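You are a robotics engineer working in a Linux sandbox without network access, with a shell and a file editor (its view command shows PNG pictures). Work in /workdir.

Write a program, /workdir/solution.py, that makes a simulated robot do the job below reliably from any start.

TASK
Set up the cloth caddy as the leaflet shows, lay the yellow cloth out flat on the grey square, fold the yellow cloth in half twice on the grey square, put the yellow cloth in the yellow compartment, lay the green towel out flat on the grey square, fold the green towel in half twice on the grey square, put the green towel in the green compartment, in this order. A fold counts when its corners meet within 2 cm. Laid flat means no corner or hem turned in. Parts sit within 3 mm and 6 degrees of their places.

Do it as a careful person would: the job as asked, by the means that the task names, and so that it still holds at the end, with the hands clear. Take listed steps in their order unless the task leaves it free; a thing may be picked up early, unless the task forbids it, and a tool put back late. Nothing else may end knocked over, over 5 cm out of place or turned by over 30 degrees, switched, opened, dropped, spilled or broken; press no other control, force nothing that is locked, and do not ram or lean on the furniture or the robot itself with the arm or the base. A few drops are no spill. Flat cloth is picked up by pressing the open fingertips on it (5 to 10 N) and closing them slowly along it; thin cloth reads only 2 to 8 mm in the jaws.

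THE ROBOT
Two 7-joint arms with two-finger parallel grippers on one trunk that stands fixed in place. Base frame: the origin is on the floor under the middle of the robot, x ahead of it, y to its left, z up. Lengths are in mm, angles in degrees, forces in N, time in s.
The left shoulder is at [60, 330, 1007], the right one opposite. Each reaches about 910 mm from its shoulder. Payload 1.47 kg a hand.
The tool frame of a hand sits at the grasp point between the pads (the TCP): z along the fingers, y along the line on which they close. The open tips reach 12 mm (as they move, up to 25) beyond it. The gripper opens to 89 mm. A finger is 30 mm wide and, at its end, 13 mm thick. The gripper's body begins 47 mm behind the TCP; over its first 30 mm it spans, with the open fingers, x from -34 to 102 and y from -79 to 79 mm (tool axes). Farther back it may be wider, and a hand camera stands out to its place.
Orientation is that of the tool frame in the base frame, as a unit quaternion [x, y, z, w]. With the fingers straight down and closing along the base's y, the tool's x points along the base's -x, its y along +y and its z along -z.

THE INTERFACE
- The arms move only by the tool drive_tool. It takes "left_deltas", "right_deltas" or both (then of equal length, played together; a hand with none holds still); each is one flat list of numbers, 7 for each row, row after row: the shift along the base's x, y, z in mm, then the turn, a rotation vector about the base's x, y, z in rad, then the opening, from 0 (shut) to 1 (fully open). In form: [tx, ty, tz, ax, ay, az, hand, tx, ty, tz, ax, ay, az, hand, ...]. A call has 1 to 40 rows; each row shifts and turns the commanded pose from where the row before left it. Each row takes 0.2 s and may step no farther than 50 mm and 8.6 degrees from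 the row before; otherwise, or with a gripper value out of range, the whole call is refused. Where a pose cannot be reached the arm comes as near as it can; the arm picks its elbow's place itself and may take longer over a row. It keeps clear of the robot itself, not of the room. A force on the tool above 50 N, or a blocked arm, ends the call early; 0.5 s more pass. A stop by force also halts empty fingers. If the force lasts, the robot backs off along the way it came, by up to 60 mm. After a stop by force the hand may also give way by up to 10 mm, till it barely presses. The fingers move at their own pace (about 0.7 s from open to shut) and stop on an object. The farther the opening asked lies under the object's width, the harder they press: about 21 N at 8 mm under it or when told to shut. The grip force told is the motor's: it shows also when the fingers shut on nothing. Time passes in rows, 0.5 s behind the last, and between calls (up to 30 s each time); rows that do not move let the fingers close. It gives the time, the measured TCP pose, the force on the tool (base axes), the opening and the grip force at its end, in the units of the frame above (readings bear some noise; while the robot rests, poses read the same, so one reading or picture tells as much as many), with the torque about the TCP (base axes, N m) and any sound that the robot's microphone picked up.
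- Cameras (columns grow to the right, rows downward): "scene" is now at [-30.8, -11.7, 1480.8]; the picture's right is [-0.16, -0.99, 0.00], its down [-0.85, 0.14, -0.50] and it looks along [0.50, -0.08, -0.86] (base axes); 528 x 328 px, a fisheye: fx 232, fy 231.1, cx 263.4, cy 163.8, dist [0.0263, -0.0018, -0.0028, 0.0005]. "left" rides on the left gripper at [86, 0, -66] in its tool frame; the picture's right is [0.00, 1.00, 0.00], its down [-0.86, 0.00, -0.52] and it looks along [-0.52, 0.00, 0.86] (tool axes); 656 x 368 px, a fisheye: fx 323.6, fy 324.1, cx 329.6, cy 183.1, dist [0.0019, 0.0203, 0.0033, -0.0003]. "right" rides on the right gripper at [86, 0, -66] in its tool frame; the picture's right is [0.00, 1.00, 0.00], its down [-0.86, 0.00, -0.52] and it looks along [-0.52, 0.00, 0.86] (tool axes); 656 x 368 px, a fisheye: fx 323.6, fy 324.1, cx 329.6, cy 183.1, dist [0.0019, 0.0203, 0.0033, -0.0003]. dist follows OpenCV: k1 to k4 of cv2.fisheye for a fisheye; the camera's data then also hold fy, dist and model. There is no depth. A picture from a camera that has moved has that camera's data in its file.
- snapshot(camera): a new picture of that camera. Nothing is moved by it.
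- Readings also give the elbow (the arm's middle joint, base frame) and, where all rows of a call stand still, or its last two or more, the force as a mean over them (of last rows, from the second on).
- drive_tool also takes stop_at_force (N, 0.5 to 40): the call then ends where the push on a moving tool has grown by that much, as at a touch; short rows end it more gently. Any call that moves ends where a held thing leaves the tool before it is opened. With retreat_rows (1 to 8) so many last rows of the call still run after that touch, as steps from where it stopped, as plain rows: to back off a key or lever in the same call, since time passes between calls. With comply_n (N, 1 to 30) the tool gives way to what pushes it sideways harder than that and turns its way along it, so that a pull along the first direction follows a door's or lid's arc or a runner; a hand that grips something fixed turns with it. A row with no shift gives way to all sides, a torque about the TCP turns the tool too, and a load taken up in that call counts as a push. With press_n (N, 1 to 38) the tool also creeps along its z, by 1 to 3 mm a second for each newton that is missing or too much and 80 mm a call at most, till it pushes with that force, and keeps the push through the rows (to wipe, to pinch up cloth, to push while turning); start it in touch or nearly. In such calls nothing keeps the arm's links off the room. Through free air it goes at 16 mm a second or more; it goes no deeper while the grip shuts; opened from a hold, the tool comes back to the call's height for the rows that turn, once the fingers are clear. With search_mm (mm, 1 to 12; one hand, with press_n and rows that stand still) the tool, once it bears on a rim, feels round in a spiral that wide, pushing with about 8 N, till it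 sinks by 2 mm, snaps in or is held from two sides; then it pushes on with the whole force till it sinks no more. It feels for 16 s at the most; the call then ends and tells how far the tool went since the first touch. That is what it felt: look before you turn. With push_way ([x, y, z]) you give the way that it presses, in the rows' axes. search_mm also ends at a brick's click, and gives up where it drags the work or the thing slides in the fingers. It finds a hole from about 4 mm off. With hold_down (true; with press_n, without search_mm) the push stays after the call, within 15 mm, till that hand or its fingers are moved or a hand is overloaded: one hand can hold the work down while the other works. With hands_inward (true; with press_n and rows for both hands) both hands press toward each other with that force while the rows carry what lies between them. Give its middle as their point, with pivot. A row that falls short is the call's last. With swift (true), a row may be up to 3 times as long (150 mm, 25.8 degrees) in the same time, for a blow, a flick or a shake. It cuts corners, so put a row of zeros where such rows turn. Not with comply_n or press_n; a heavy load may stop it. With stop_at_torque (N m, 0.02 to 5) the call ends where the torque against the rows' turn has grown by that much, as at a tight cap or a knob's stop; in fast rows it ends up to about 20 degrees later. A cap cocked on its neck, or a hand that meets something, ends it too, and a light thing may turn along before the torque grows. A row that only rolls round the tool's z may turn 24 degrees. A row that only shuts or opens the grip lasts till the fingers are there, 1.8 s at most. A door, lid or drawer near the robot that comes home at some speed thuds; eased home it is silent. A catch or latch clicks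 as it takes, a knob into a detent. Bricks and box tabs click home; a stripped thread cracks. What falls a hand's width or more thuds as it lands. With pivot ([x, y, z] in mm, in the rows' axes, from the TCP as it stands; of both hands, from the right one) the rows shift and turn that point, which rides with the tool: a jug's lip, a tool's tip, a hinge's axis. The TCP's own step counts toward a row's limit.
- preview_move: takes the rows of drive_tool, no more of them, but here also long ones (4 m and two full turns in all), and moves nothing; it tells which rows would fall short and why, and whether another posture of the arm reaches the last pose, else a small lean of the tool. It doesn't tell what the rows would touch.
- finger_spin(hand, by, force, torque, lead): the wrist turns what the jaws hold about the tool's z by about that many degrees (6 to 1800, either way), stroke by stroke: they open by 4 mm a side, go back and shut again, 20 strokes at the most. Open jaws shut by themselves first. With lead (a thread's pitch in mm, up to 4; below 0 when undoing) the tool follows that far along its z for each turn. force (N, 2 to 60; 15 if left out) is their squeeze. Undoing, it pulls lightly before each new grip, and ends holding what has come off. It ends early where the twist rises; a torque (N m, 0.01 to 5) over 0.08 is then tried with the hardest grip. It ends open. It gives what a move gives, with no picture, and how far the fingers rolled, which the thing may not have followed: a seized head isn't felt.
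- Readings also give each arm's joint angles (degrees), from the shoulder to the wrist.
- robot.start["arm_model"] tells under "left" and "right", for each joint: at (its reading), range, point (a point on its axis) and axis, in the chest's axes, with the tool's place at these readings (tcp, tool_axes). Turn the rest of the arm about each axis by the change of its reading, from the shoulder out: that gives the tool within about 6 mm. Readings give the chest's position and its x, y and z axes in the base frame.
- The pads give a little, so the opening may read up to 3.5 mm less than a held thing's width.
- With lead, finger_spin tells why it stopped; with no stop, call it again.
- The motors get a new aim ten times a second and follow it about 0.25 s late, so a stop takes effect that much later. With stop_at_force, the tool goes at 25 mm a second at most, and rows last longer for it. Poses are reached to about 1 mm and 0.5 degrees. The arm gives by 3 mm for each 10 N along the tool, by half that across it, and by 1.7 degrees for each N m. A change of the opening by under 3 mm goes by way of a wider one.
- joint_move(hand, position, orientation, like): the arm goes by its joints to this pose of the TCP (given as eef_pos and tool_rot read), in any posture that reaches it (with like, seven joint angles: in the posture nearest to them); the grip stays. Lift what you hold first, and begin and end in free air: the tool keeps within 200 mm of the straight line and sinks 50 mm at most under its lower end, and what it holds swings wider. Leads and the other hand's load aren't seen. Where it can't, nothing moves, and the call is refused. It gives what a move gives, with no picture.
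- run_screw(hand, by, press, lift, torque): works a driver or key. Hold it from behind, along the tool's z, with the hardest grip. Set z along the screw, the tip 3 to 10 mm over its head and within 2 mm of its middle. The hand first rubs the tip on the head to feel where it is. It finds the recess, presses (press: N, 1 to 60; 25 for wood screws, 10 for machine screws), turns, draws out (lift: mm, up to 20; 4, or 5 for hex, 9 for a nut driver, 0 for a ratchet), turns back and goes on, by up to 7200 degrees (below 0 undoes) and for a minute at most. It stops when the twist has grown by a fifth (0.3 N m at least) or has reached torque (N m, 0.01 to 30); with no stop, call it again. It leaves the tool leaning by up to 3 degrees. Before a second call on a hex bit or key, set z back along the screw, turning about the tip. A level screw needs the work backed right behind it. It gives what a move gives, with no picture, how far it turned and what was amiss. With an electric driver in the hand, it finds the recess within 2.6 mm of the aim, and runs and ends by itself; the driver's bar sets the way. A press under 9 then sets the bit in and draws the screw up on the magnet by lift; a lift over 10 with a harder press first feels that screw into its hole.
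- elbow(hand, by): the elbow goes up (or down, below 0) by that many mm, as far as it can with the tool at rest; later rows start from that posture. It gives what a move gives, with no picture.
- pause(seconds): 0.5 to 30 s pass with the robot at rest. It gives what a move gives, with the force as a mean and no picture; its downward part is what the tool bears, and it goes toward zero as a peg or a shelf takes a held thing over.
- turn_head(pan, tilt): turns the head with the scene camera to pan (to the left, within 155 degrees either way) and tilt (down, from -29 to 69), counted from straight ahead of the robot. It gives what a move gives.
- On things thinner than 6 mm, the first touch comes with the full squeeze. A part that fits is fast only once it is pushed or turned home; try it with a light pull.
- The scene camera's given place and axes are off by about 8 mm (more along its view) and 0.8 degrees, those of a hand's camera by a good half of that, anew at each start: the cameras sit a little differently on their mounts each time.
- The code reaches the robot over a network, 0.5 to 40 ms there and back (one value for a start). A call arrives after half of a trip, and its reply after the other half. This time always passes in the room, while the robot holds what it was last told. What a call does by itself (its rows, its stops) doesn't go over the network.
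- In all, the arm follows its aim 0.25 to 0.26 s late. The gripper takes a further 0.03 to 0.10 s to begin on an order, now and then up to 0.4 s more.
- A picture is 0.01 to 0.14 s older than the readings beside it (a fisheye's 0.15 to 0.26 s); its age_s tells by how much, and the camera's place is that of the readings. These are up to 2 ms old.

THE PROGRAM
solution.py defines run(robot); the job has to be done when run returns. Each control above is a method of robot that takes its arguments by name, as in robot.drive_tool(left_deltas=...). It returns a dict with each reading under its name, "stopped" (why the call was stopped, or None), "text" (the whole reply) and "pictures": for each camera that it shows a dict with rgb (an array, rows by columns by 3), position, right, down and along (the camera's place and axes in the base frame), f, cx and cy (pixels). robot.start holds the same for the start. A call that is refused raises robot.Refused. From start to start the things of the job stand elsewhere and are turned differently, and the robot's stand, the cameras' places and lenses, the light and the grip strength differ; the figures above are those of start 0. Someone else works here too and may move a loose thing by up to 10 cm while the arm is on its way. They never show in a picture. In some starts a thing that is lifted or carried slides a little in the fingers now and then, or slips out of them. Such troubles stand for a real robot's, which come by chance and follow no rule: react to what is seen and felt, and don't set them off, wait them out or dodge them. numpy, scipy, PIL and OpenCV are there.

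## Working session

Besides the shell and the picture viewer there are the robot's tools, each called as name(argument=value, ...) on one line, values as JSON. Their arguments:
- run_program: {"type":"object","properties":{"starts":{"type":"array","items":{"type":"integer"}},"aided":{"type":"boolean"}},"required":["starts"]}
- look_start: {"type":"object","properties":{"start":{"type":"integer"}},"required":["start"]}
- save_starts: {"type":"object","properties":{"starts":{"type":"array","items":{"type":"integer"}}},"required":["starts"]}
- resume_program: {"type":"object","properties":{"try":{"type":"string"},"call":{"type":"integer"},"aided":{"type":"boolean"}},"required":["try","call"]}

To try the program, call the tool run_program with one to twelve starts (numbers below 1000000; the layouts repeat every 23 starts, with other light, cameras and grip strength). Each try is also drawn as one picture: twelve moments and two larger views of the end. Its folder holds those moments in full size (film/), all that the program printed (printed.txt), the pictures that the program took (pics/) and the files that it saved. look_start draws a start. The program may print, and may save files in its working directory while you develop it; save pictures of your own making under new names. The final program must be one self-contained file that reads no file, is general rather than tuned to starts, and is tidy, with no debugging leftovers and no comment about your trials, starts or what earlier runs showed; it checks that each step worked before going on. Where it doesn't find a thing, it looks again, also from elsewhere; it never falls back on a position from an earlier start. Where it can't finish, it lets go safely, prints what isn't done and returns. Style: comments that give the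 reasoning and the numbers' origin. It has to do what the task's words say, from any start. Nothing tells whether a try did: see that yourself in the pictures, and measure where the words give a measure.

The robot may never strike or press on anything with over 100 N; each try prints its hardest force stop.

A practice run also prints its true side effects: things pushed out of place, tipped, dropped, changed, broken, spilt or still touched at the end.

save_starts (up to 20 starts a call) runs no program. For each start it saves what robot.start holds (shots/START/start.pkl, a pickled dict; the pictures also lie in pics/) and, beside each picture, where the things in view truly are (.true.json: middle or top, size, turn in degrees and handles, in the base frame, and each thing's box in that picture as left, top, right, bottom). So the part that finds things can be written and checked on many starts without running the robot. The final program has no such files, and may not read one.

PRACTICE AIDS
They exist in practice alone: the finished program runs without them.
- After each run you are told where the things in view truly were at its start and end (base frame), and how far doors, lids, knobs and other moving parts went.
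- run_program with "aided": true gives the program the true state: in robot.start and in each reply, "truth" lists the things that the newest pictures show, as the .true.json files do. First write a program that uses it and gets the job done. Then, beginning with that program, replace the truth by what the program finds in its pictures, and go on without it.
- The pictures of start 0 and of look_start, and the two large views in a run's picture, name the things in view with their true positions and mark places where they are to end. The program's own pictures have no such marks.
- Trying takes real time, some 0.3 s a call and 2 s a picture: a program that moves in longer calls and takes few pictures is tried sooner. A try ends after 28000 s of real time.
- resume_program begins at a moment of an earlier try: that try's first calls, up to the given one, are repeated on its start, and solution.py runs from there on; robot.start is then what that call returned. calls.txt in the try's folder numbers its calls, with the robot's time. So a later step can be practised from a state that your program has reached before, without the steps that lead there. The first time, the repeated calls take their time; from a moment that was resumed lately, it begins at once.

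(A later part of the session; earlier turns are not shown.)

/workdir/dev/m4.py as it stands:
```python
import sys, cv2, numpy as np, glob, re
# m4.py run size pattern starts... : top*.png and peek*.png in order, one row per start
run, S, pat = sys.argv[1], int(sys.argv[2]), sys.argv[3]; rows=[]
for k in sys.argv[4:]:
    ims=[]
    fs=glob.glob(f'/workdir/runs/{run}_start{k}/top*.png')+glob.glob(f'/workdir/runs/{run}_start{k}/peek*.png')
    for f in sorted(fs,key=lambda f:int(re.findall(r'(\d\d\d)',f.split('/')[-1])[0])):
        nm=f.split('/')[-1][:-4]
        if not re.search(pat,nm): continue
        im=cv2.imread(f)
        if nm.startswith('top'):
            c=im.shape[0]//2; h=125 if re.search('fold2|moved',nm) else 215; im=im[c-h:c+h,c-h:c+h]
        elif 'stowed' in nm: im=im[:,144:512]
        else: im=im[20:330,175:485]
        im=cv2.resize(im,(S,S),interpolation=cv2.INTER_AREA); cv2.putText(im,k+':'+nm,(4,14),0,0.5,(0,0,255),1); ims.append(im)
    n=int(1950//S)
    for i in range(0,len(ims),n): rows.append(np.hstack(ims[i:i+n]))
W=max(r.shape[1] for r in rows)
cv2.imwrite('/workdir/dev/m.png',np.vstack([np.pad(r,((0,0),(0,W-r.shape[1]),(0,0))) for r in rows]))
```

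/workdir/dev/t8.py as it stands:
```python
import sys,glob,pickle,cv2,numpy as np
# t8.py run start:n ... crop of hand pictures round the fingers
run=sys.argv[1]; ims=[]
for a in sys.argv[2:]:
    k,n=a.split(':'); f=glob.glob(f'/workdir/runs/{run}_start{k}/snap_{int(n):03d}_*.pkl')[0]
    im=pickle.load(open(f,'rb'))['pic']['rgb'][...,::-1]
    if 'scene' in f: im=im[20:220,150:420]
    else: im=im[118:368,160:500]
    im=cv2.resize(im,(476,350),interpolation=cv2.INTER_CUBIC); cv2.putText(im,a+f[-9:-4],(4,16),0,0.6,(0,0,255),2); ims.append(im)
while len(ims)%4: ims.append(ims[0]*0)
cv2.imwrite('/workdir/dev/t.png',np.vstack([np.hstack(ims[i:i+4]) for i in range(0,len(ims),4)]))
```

```bash
cd /workdir; for k in 0 1 2 3 4 5 6 7 8 9 10 11; do echo "== $k $(grep FLAT runs/023_start$k/log.txt)"; sed -n '/fold1 t/,$p' runs/023_start$k/log.txt | grep -v untwist | sed -E 's/pinch (.)[a-z]+ \[[^]]*\] \[[^]]*\] /\1 /; s/look [0-9]+([a-z0-9]+) t [0-9.]+ cover [0-9.]+/\n   \1/; s/centre \[[^]]*\]//; s/sides \[[^]]*\]//; s/ open//; s/scoop (.)[a-z]+ [0-9]+/\1/' | tr '\n' '~' | sed 's/~~/\n/g; s/~//g; s/  */ /g' | cut -c1-420; echo; done; python3 dev/m4.py 023 240 'fold2|moved|stowed' 0 1 3 5 6 7 8 9 10 11
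```

```text
== 0 FLAT yellow 140.4
 fold1 fill 1.03 seams 9 oblong [279.4, 138.7, 140.4] l 78 7.4 4.0 l 71 6.2 4.3 l 83 4.9 4.1 l 65 11.8 11.3 l 78 11.1 5.6 r 62 6.2 5.6 SHORT 132 left [600.5, 41.9, 189.5] [270.0, 15.0, -11.0] [595.6, 42.8, 178.0] 0.65 [35.3, 17.6, -8.4, 109.1, 10.0, 35.7, 110.3] hang 4.2 3.9 SHORT 137 right [491.7, -148.4, 170.0] [90.0, 35.0, 11.0] [486.6, -151.9, 159.7] 0.81 [166.7, 10.3, -138.4, 156.0, 18.3, -3.9, 102.0]
 fold2 fill 1.19 seams 818 oblong [176.4, 156.1, 108.3]STOW {'two': True, 'jaw': 34}

== 1 FLAT yellow 424.4
 fold1 fill 1.05 seams 4 oblong [276.2, 137.8, 139.9] SHORT 232 left [629.4, -57.9, 43.2] [230.2, -6.4, -9.0] [625.7, -55.7, 30.7] 0.34 [21.9, 59.3, 16.0, 61.3, -2.9, 61.9, 82.1] l 78 7.3 6.7 SHORT 238 left [627.1, -59.4, 43.7] [229.9, -6.3, -8.9] [623.6, -58.0, 31.0] 1.1 [23.5, 59.6, 14.2, 60.1, -1.9, 63.0, 81.8] l 71 8.1 7.0 SHORT 244 left [630.5, -58.3, 44.0] [229.8, -6.3, -9.1] [626.5, -56.6, 32.2] 1.09 [23.9, 59
 fold2 fill 1.43 seams 1066 oblong [171.3, 103.8, 95.7]STOW {'two': False, 'jaw': 34}

== 2 FLAT yellow 138.0
 fold1 fill 1.03 seams 5 oblong [278.8, 139.9, 140.7] l 78 5.2 5.0 r 62 3.6 3.6 r 55 5.2 3.9 SHORT 109 right [574.2, -75.3, 42.7] [50.6, 7.8, 8.5] [569.4, -75.9, 31.5] 0.87 [19.7, 29.8, 6.1, 115.0, 3.9, 25.5, 150.7] r 67 7.1 3.8 r 49 5.2 3.7 r 62 3.6 3.6 SHORT 125 left [753.0, 18.8, 179.5] [270.0, 25.0, -11.0] [750.2, 22.7, 167.9] 0.58 [33.6, 43.6, -13.8, 75.0, 15.4, 35.9, 105.4]fold2 failed

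== 3 FLAT yellow 142.4
 fold1 fill 1.05 seams 6 oblong [279.9, 138.0, 140.2] SHORT 94 left [630.4, -10.5, 43.8] [230.0, -6.4, -8.7] [626.2, -9.7, 32.1] 0.63 [31.2, 52.9, -5.6, 70.5, 17.8, 60.3, 68.3] l 78 7.3 4.0 l 71 6.3 4.9 SHORT 104 right [570.7, -80.6, 42.9] [49.9, 7.5, 8.6] [566.7, -82.4, 31.6] 0.74 [5.7, 30.6, 19.4, 116.1, -10.4, 25.5, 161.0] r 62 7.0 4.9 SHORT 107 left [599.8, 19.7, 189.5] [270.0, 15.0, -11.0] [596.1, 21.0, 177.8] 0
 fold2 fill 1.09 seams 122 oblong [141.4, 137.8, 89.5]STOW {'two': False, 'jaw': 48} r dz -1.35 4.7 4.7 shot 26 pack hang [4.7] shot 27
 moved fill 1.19 seams 508 oblong [158.2, 139.3, 73.5] r dz -1.65 4.9 4.9 shot 29 pack hang [4.4] shot 30
 moved fill 1.17 seams 371 oblong [152.4, 136.3, 79.4] r dz -1.65 10.3 4.2 shot 32 pack hang [4.2] shot 33

== 4 FLAT yellow 191.3
 fold1 fill 1.06 seams 48 oblong [280.5, 137.0, 140.0] l 78 4.7 4.4 r 62 7.2 3.5 r 55 12.2 11.8 r 67 8.4 4.2 r 49 4.0 3.4 r 62 7.2 6.5 SHORT 160 right [753.2, -72.8, 179.5] [90.0, 25.0, 11.0] [749.4, -75.5, 168.1] 0.93 [8.2, 39.5, 15.5, 82.2, -13.8, 33.4, 118.2]fold2 failed

== 5 FLAT yellow 174.0
 fold1 fill 1.04 seams 0 oblong [275.6, 138.7, 139.9] l 78 7.0 5.4 r 62 5.9 4.3 r 55 6.0 4.7 hang 5.4 4.5
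 fold2 fill 1.09 seams 6 oblong [139.2, 137.1, 86.6]STOW {'two': False, 'jaw': 66} r dz -4.49 14.1 14.1 shot 29 pack hang [14.5] shot 30
 moved fill 1.07 seams 0 oblong [139.7, 135.8, 87.7] r dz -4.69 7.4 6.3 shot 32 pack hang [6.3] shot 33
 moved fill 1.03 seams 1 oblong [142.0, 133.6, 92.7] r dz -4.69 13.2 13.7 shot 35 pack hang [14.7] shot 36

== 6 FLAT yellow 152.6
 fold1 fill 1.03 seams 0 oblong [282.2, 138.3, 140.7] l 78 6.7 3.8 SHORT 109 left [628.2, -58.6, 43.2] [230.7, -6.3, -8.8] [624.4, -55.9, 31.7] 0.52 [33.7, 58.2, -4.6, 61.0, 16.6, 63.2, 74.0] l 71 3.8 3.8 l 83 7.7 5.4 r 62 12.3 12.3 r 55 4.2 4.2 r 67 4.3 3.7 r 49 4.2 3.8 r 62 8.8 6.7 hang 5.4 3.5 SHORT 150 left [490.9, -6.5, 110.0] [270.0, 35.0, -11.0] [486.2, -5.8, 98.5] 0.47 [93.2, 24.7, -45.8, 137.4, 33.4, -6.4, 1
 fold2 fill 1.15 seams 930 oblong [162.2, 152.9, 103.0]STOW {'two': True, 'jaw': 34} l dz 0.55 2.7 2.7 shot 28 r dz -0.15 2.1 1.7 shot 28 pack hang [2.7, 1.7] shot 30
 moved fill 1.11 seams 9 oblong [192.6, 145.9, 85.6]

== 7 FLAT yellow 184.0
 fold1 fill 1.08 seams 135 oblong [277.6, 138.0, 139.9] SHORT 118 left [626.1, -7.3, 43.5] [230.0, -6.3, -8.3] [622.7, -6.2, 31.6] 0.98 [24.3, 52.0, 4.9, 72.3, 8.1, 58.6, 73.2] l 78 5.9 5.7 SHORT 124 left [628.4, -7.5, 43.5] [229.5, -5.8, -8.8] [624.9, -6.1, 31.1] 1.18 [24.8, 52.1, 4.3, 72.2, 8.1, 58.3, 72.7] l 71 3.8 3.8 SHORT 130 left [626.9, -8.1, 43.7] [229.9, -6.6, -8.7] [622.7, -5.1, 32.5] 0.75 [24.8, 51.6, 4.1
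 fold2 fill 1.16 seams 1285 oblong [159.3, 158.1, 8.4]STOW {'two': False, 'jaw': 34} r dz -0.14 3.6 3.6 shot 30 pack hang [3.6] shot 31
 moved fill 1.13 seams 387 oblong [150.2, 140.3, 12.1] r dz -0.34 7.3 4.9 shot 33 pack hang [4.4] shot 34
 moved fill 1.17 seams 992 oblong [154.9, 142.6, 95.6] r dz -0.24 7.4 4.8 shot 36 pack hang [4.8] shot 37

== 8 FLAT yellow 173.7
 fold1 fill 1.07 seams 0 oblong [277.4, 137.9, 139.6] SHORT 116 left [634.9, -7.0, 43.4] [229.3, -6.4, -8.7] [631.8, -5.6, 31.5] 0.94 [32.3, 54.1, -8.4, 68.6, 20.3, 61.7, 66.3] l 78 5.6 5.2 r 62 4.9 4.3 r 55 6.3 5.8 r 67 11.1 5.8 r 49 7.8 6.7 r 62 4.4 4.4 hang 4.7 4.4
 fold2 fill 1.1 seams 2592 oblong [144.2, 134.0, 173.8]STOW {'two': True, 'jaw': 46} l dz -0.88 3.4 2.8 shot 29 r dz -1.48 1.3 0.5 shot 29
 moved fill 1.11 seams 2234 oblong [144.5, 134.2, 3.5] l dz -1.18 7.2 6.1 shot 31 r dz -1.58 5.9 3.9 shot 31 pack hang [6.1, 3.9] shot 33
 moved fill 1.14 seams 884 oblong [149.6, 148.7, 102.9] l dz -1.08 13.0 12.8 shot 35 r dz -1.78 4.4 3.8 shot 35 pack hang [12.0, 3.8] shot 37

== 9 FLAT yellow 175.8
 fold1 fill 1.05 seams 0 oblong [279.7, 139.5, 140.1] l 78 9.9 9.9 l 71 8.4 8.4 l 83 7.6 7.6 SHORT 137 left [636.0, -8.9, 43.3] [230.0, -6.7, -8.1] [632.3, -7.1, 31.6] 0.52 [31.4, 54.5, -6.5, 67.7, 17.9, 62.0, 68.5] l 65 7.6 7.3 SHORT 143 left [633.5, -7.0, 43.5] [230.1, -6.0, -8.8] [628.6, -6.1, 32.2] 0.91 [31.0, 52.9, -5.8, 70.5, 17.8, 60.2, 68.4] l 78 8.4 8.1 r 62 7.8 7.1 r 55 7.7 6.7 r 67 7.9 7.3 r 49 7.6 6.8 r 6
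 fold2 fill 1.08 seams 250 oblong [148.0, 128.2, 89.4]STOW {'two': False, 'jaw': 48} r dz -1.55 3.8 3.8 shot 30 pack hang [3.8] shot 31
 moved fill 1.08 seams 264 oblong [146.8, 129.2, 100.6] r dz -1.65 7.9 5.1 shot 33 pack hang [3.9] shot 34
 moved fill 1.09 seams 826 oblong [149.0, 141.4, 87.4] r dz -1.85 12.9 8.4 shot 36 pack hang [8.4] shot 37

== 10 FLAT yellow 148.9
 fold1 fill 1.02 seams 0 oblong [278.0, 138.7, 139.2] SHORT 100 left [631.0, -8.9, 43.3] [228.9, -6.4, -8.4] [627.1, -7.1, 31.7] 0.99 [32.8, 53.4, -8.3, 69.7, 19.8, 61.4, 66.3] l 78 5.9 4.8 r 62 5.1 4.8 hang 4.8 4.0 SHORT 113 right [532.0, -27.4, 230.6] [180.0, 29.0, -0.0] [528.8, -30.9, 219.1] 0.91 [118.2, 29.6, -86.1, 124.1, 22.4, 30.3, 22.2]
 fold2 fill 1.13 seams 123 oblong [161.6, 142.2, 1.6]STOW {'two': True, 'jaw': 62} l dz -3.51 8.5 8.5 shot 27 r dz -4.71 3.9 3.9 shot 27 pack hang [8.3, 3.9] shot 29
 moved fill 1.17 seams 1046 oblong [163.7, 151.8, 79.0] l dz -4.51 12.0 11.6 shot 31 r dz -4.51 3.9 3.9 shot 31 pack hang [11.9, 3.9] shot 33
 moved fill 1.13 seams 405 oblong [158.3, 145.2, 179.2] l dz -3.71 12.3 12.0 shot 35 r dz -4.41 6.3 4.5 shot 35 pack hang [11.5, 4.5] shot 37

== 11 FLAT yellow 232.6
 fold1 fill 1.04 seams 0 oblong [275.8, 139.6, 139.5] SHORT 137 left [636.5, -54.6, 43.0] [229.4, -6.6, -8.5] [633.2, -53.6, 30.7] 0.67 [24.1, 61.2, 12.3, 56.7, -0.1, 64.6, 79.8] l 78 7.4 4.5 SHORT 141 right [576.4, -126.7, 42.3] [49.5, 8.6, 8.3] [570.7, -126.5, 31.7] 1.09 [3.0, 28.1, 17.6, 119.7, -6.7, 23.7, 154.3] r 62 4.9 4.3 SHORT 147 right [574.7, -127.2, 42.1] [49.6, 8.4, 8.1] [569.1, -126.8, 31.3] 1.15 [2.9, 2
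 fold2 fill 1.15 seams 515 oblong [167.6, 150.6, 95.7]STOW {'two': False, 'jaw': 66}
```

View /workdir/dev/m.png

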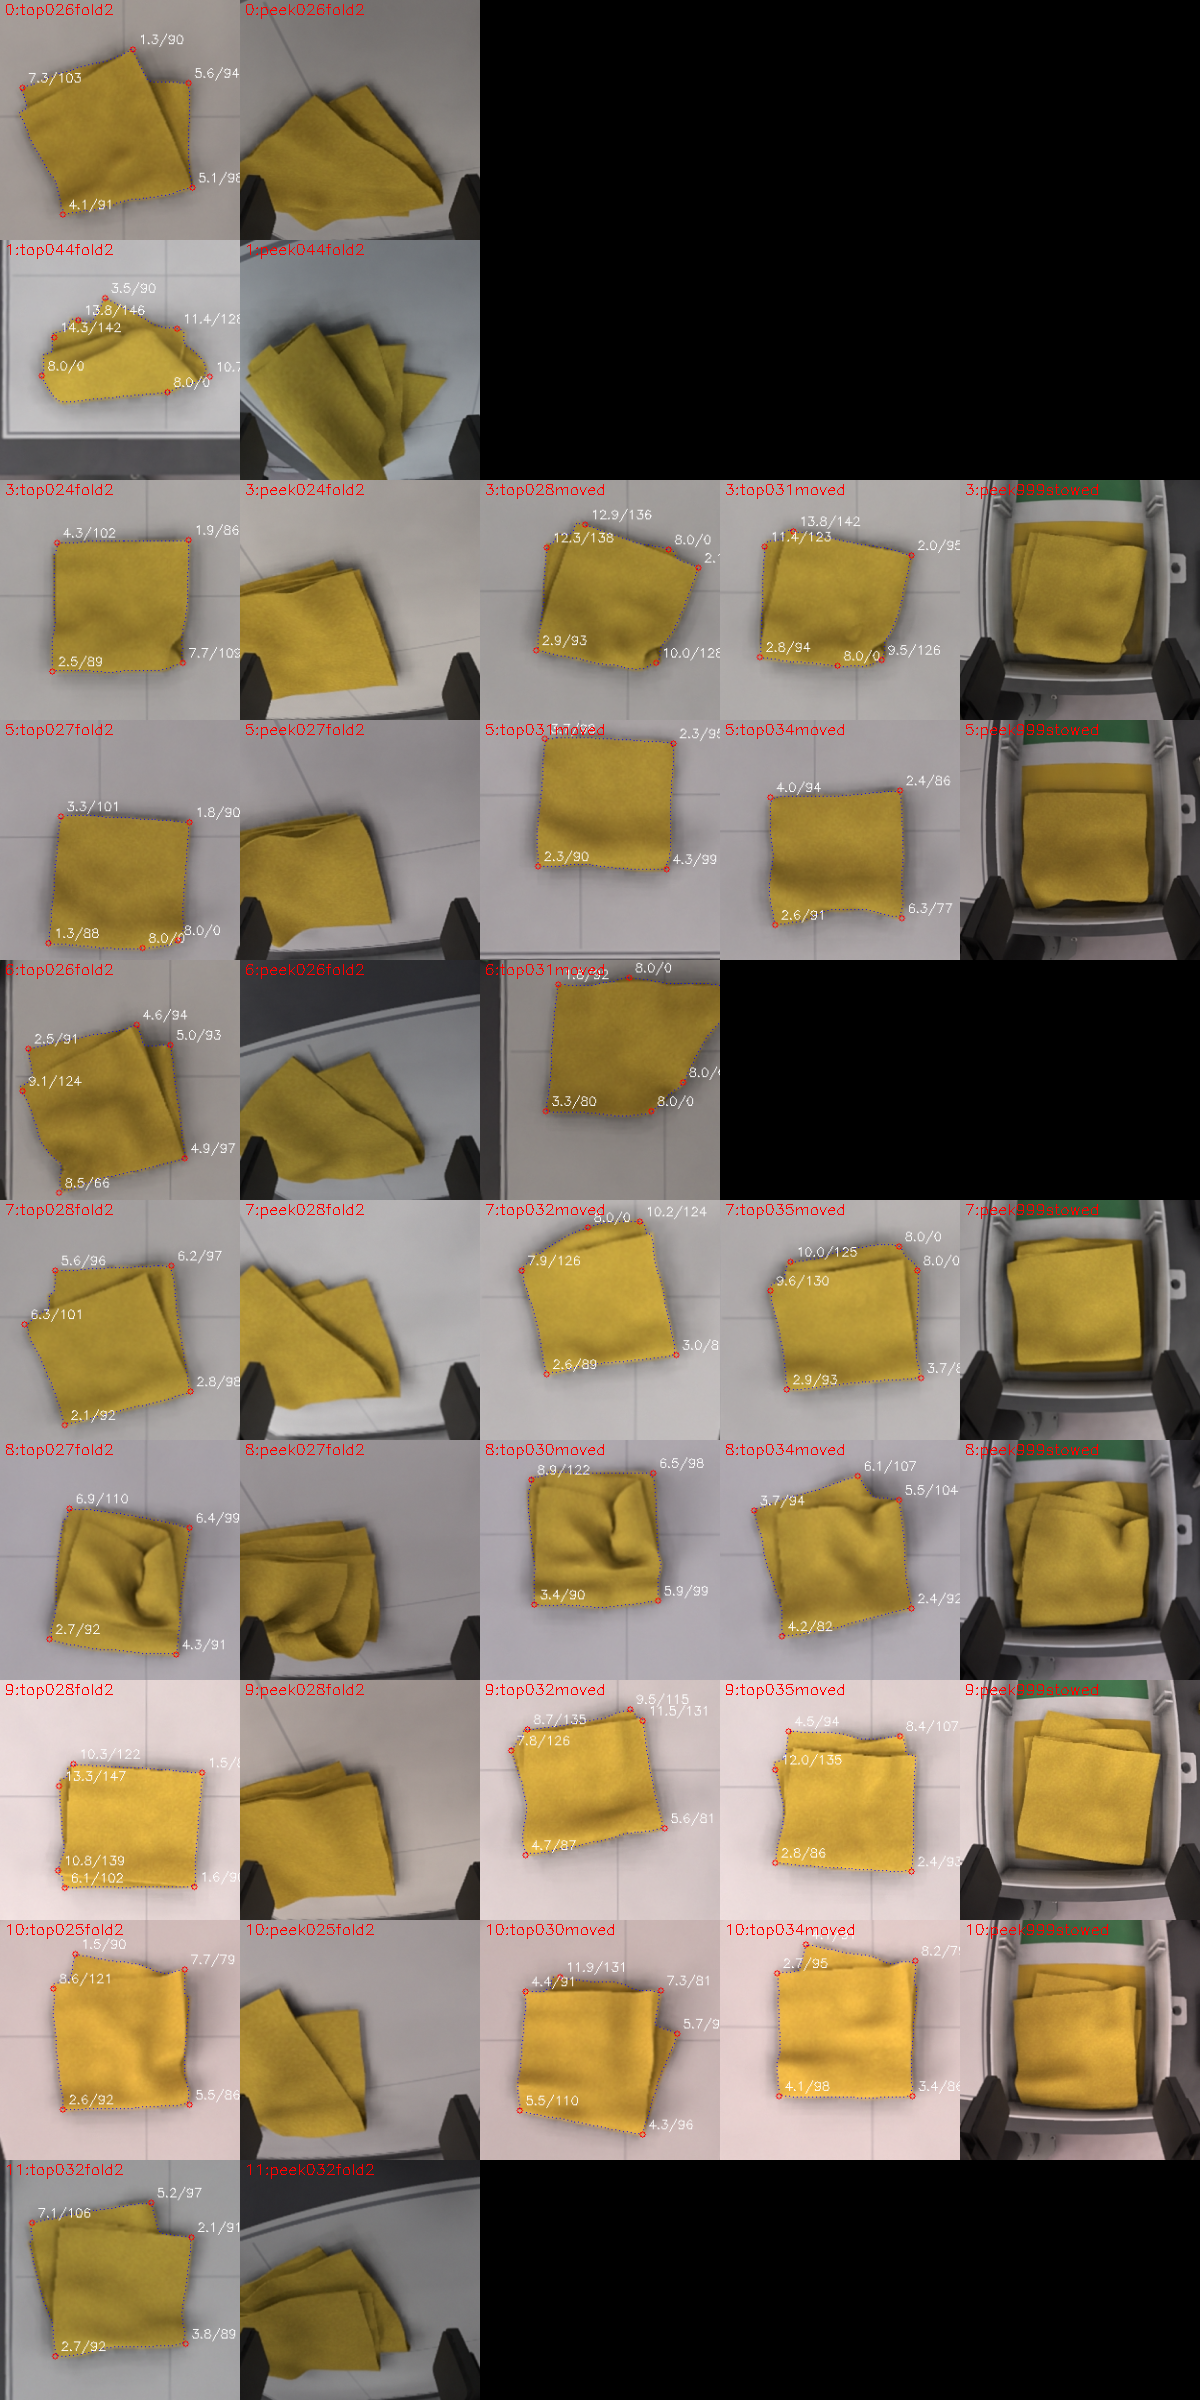

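```bash
cd /workdir; for k in 0 1 2 3 4 5 6 7 8 9 10 11; do sed -n '/FLAT/,/fold1 t/p' runs/023_start$k/log.txt | grep -E "pinch|hang" | sed -E 's/\[[^]]*\] \[[^]]*\] //' | tr '\n' ' '; echo; done; python3 - <<'E'
import pickle,glob,re,numpy as np
out=[]
for k in range(12):
    log=open(f'/workdir/runs/023_start{k}/log.txt').read()
    n=int(re.search(r'look (\d+)fold1',log).group(1))
    fs=[glob.glob(f'/workdir/runs/023_start{k}/snap_{n+i:03d}_*.pkl') for i in (1,2)]
    if not all(fs): continue
    d=pickle.load(open(fs[0][0],'rb'))['last']
    print(k,n,d['left_eef_pos'],d['right_eef_pos'],d['left_ft_force'],d['right_ft_force'],d['left_opening'],d['right_opening'])
    out+= [f'{k}:{n+1}',f'{k}:{n+2}']
open('/workdir/dev/args.txt','w').write(' '.join(out))
E
python3 dev/t8.py 023 $(cat dev/args.txt | tr ' ' '\n' | grep -E '^(0|3|5|6|7|8|10|11):' | tr '\n' ' ')
```

```text
  pinch left 46 open 2.6 2.6   pinch right 46 open 2.7 2.7   hang 2.6 2.7 
  pinch left 46 open 3.3 2.6   pinch right 46 open 2.4 2.4   hang 2.6 2.4 
  pinch left 46 open 2.4 2.4   pinch right 46 open 4.9 2.5   hang 2.4 2.5 
  pinch left 46 open 3.5 2.3   pinch right 46 open 3.4 3.4   hang 2.3 3.4 
  pinch left 46 open 5.2 2.5   pinch right 46 open 2.4 2.4   hang 2.5 2.4 
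  pinch left 46 open 3.0 3.0   pinch right 46 open 2.3 2.3   hang 3.0 2.3 
  pinch left 46 open 2.4 2.4   pinch right 46 open 3.1 3.1   hang 2.4 3.1 
  pinch left 46 open 5.4 2.4   pinch right 46 open 2.6 2.6   hang 2.4 2.6 
  pinch left 46 open 2.3 2.3   pinch right 46 open 3.9 2.4   hang 2.3 2.4 
  pinch left 46 open 4.4 2.4   pinch right 46 open 2.5 2.5   hang 2.4 2.5 
  pinch left 46 open 2.5 2.5   pinch right 46 open 2.4 2.4   hang 2.5 2.4 
  pinch left 46 open 2.3 2.3   pinch right 46 open 2.4 2.4   hang 2.3 2.4 
0 23 [630.7, 33.4, 772.6] [569.8, -35.5, 772.4] [0.1, 0.1, 0.0] [-0.4, 1.1, 0.3] 4.9 5.6
1 40 [624.9, -59.2, 771.9] [566.2, -128.8, 773.3] [-0.3, -0.3, 0.5] [0.3, 0.4, -0.4] 5.1 4.6
2 21 [627.1, -0.7, 772.9] [569.3, -78.4, 772.6] [-0.5, -0.4, 0.8] [0.2, 0.8, -1.4] 5.0 3.6
3 21 [626.6, -11.4, 771.9] [566.7, -82.4, 771.4] [0.0, 0.6, -0.2] [0.5, -0.5, 0.5] 4.9 4.9
4 26 [628.1, -5.0, 772.8] [568.3, -75.1, 772.1] [-0.6, -0.2, 0.2] [0.6, 0.2, -0.1] 4.4 6.5
5 24 [628.9, 71.0, 772.8] [567.1, 0.4, 772.4] [-0.2, -1.5, -0.3] [1.8, 1.8, 0.3] 5.4 4.7
6 23 [626.5, -58.2, 771.9] [565.9, -131.1, 773.1] [0.3, 0.3, 0.5] [0.6, 0.6, 1.3] 5.4 6.7
7 25 [622.5, -7.0, 773.4] [563.4, -77.7, 772.7] [-1.1, -0.2, 0.5] [0.9, 0.6, 0.4] 4.1 5.2
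8 24 [631.1, -6.4, 772.1] [569.6, -79.4, 772.4] [-0.7, -1.5, 0.0] [1.7, 1.1, -0.6] 5.2 4.4
9 25 [628.7, -6.4, 771.7] [569.9, -77.7, 771.9] [-0.2, -1.4, 0.2] [1.2, 1.2, -1.0] 8.1 7.5
10 22 [626.2, -8.6, 771.9] [566.0, -76.0, 772.9] [-3.2, -2.6, -1.1] [2.7, 2.8, 1.1] 4.8 4.8
11 29 [633.1, -53.7, 771.0] [569.0, -127.1, 771.0] [0.1, 0.5, 1.5] [0.0, 0.4, -0.7] 4.5 6.3
```

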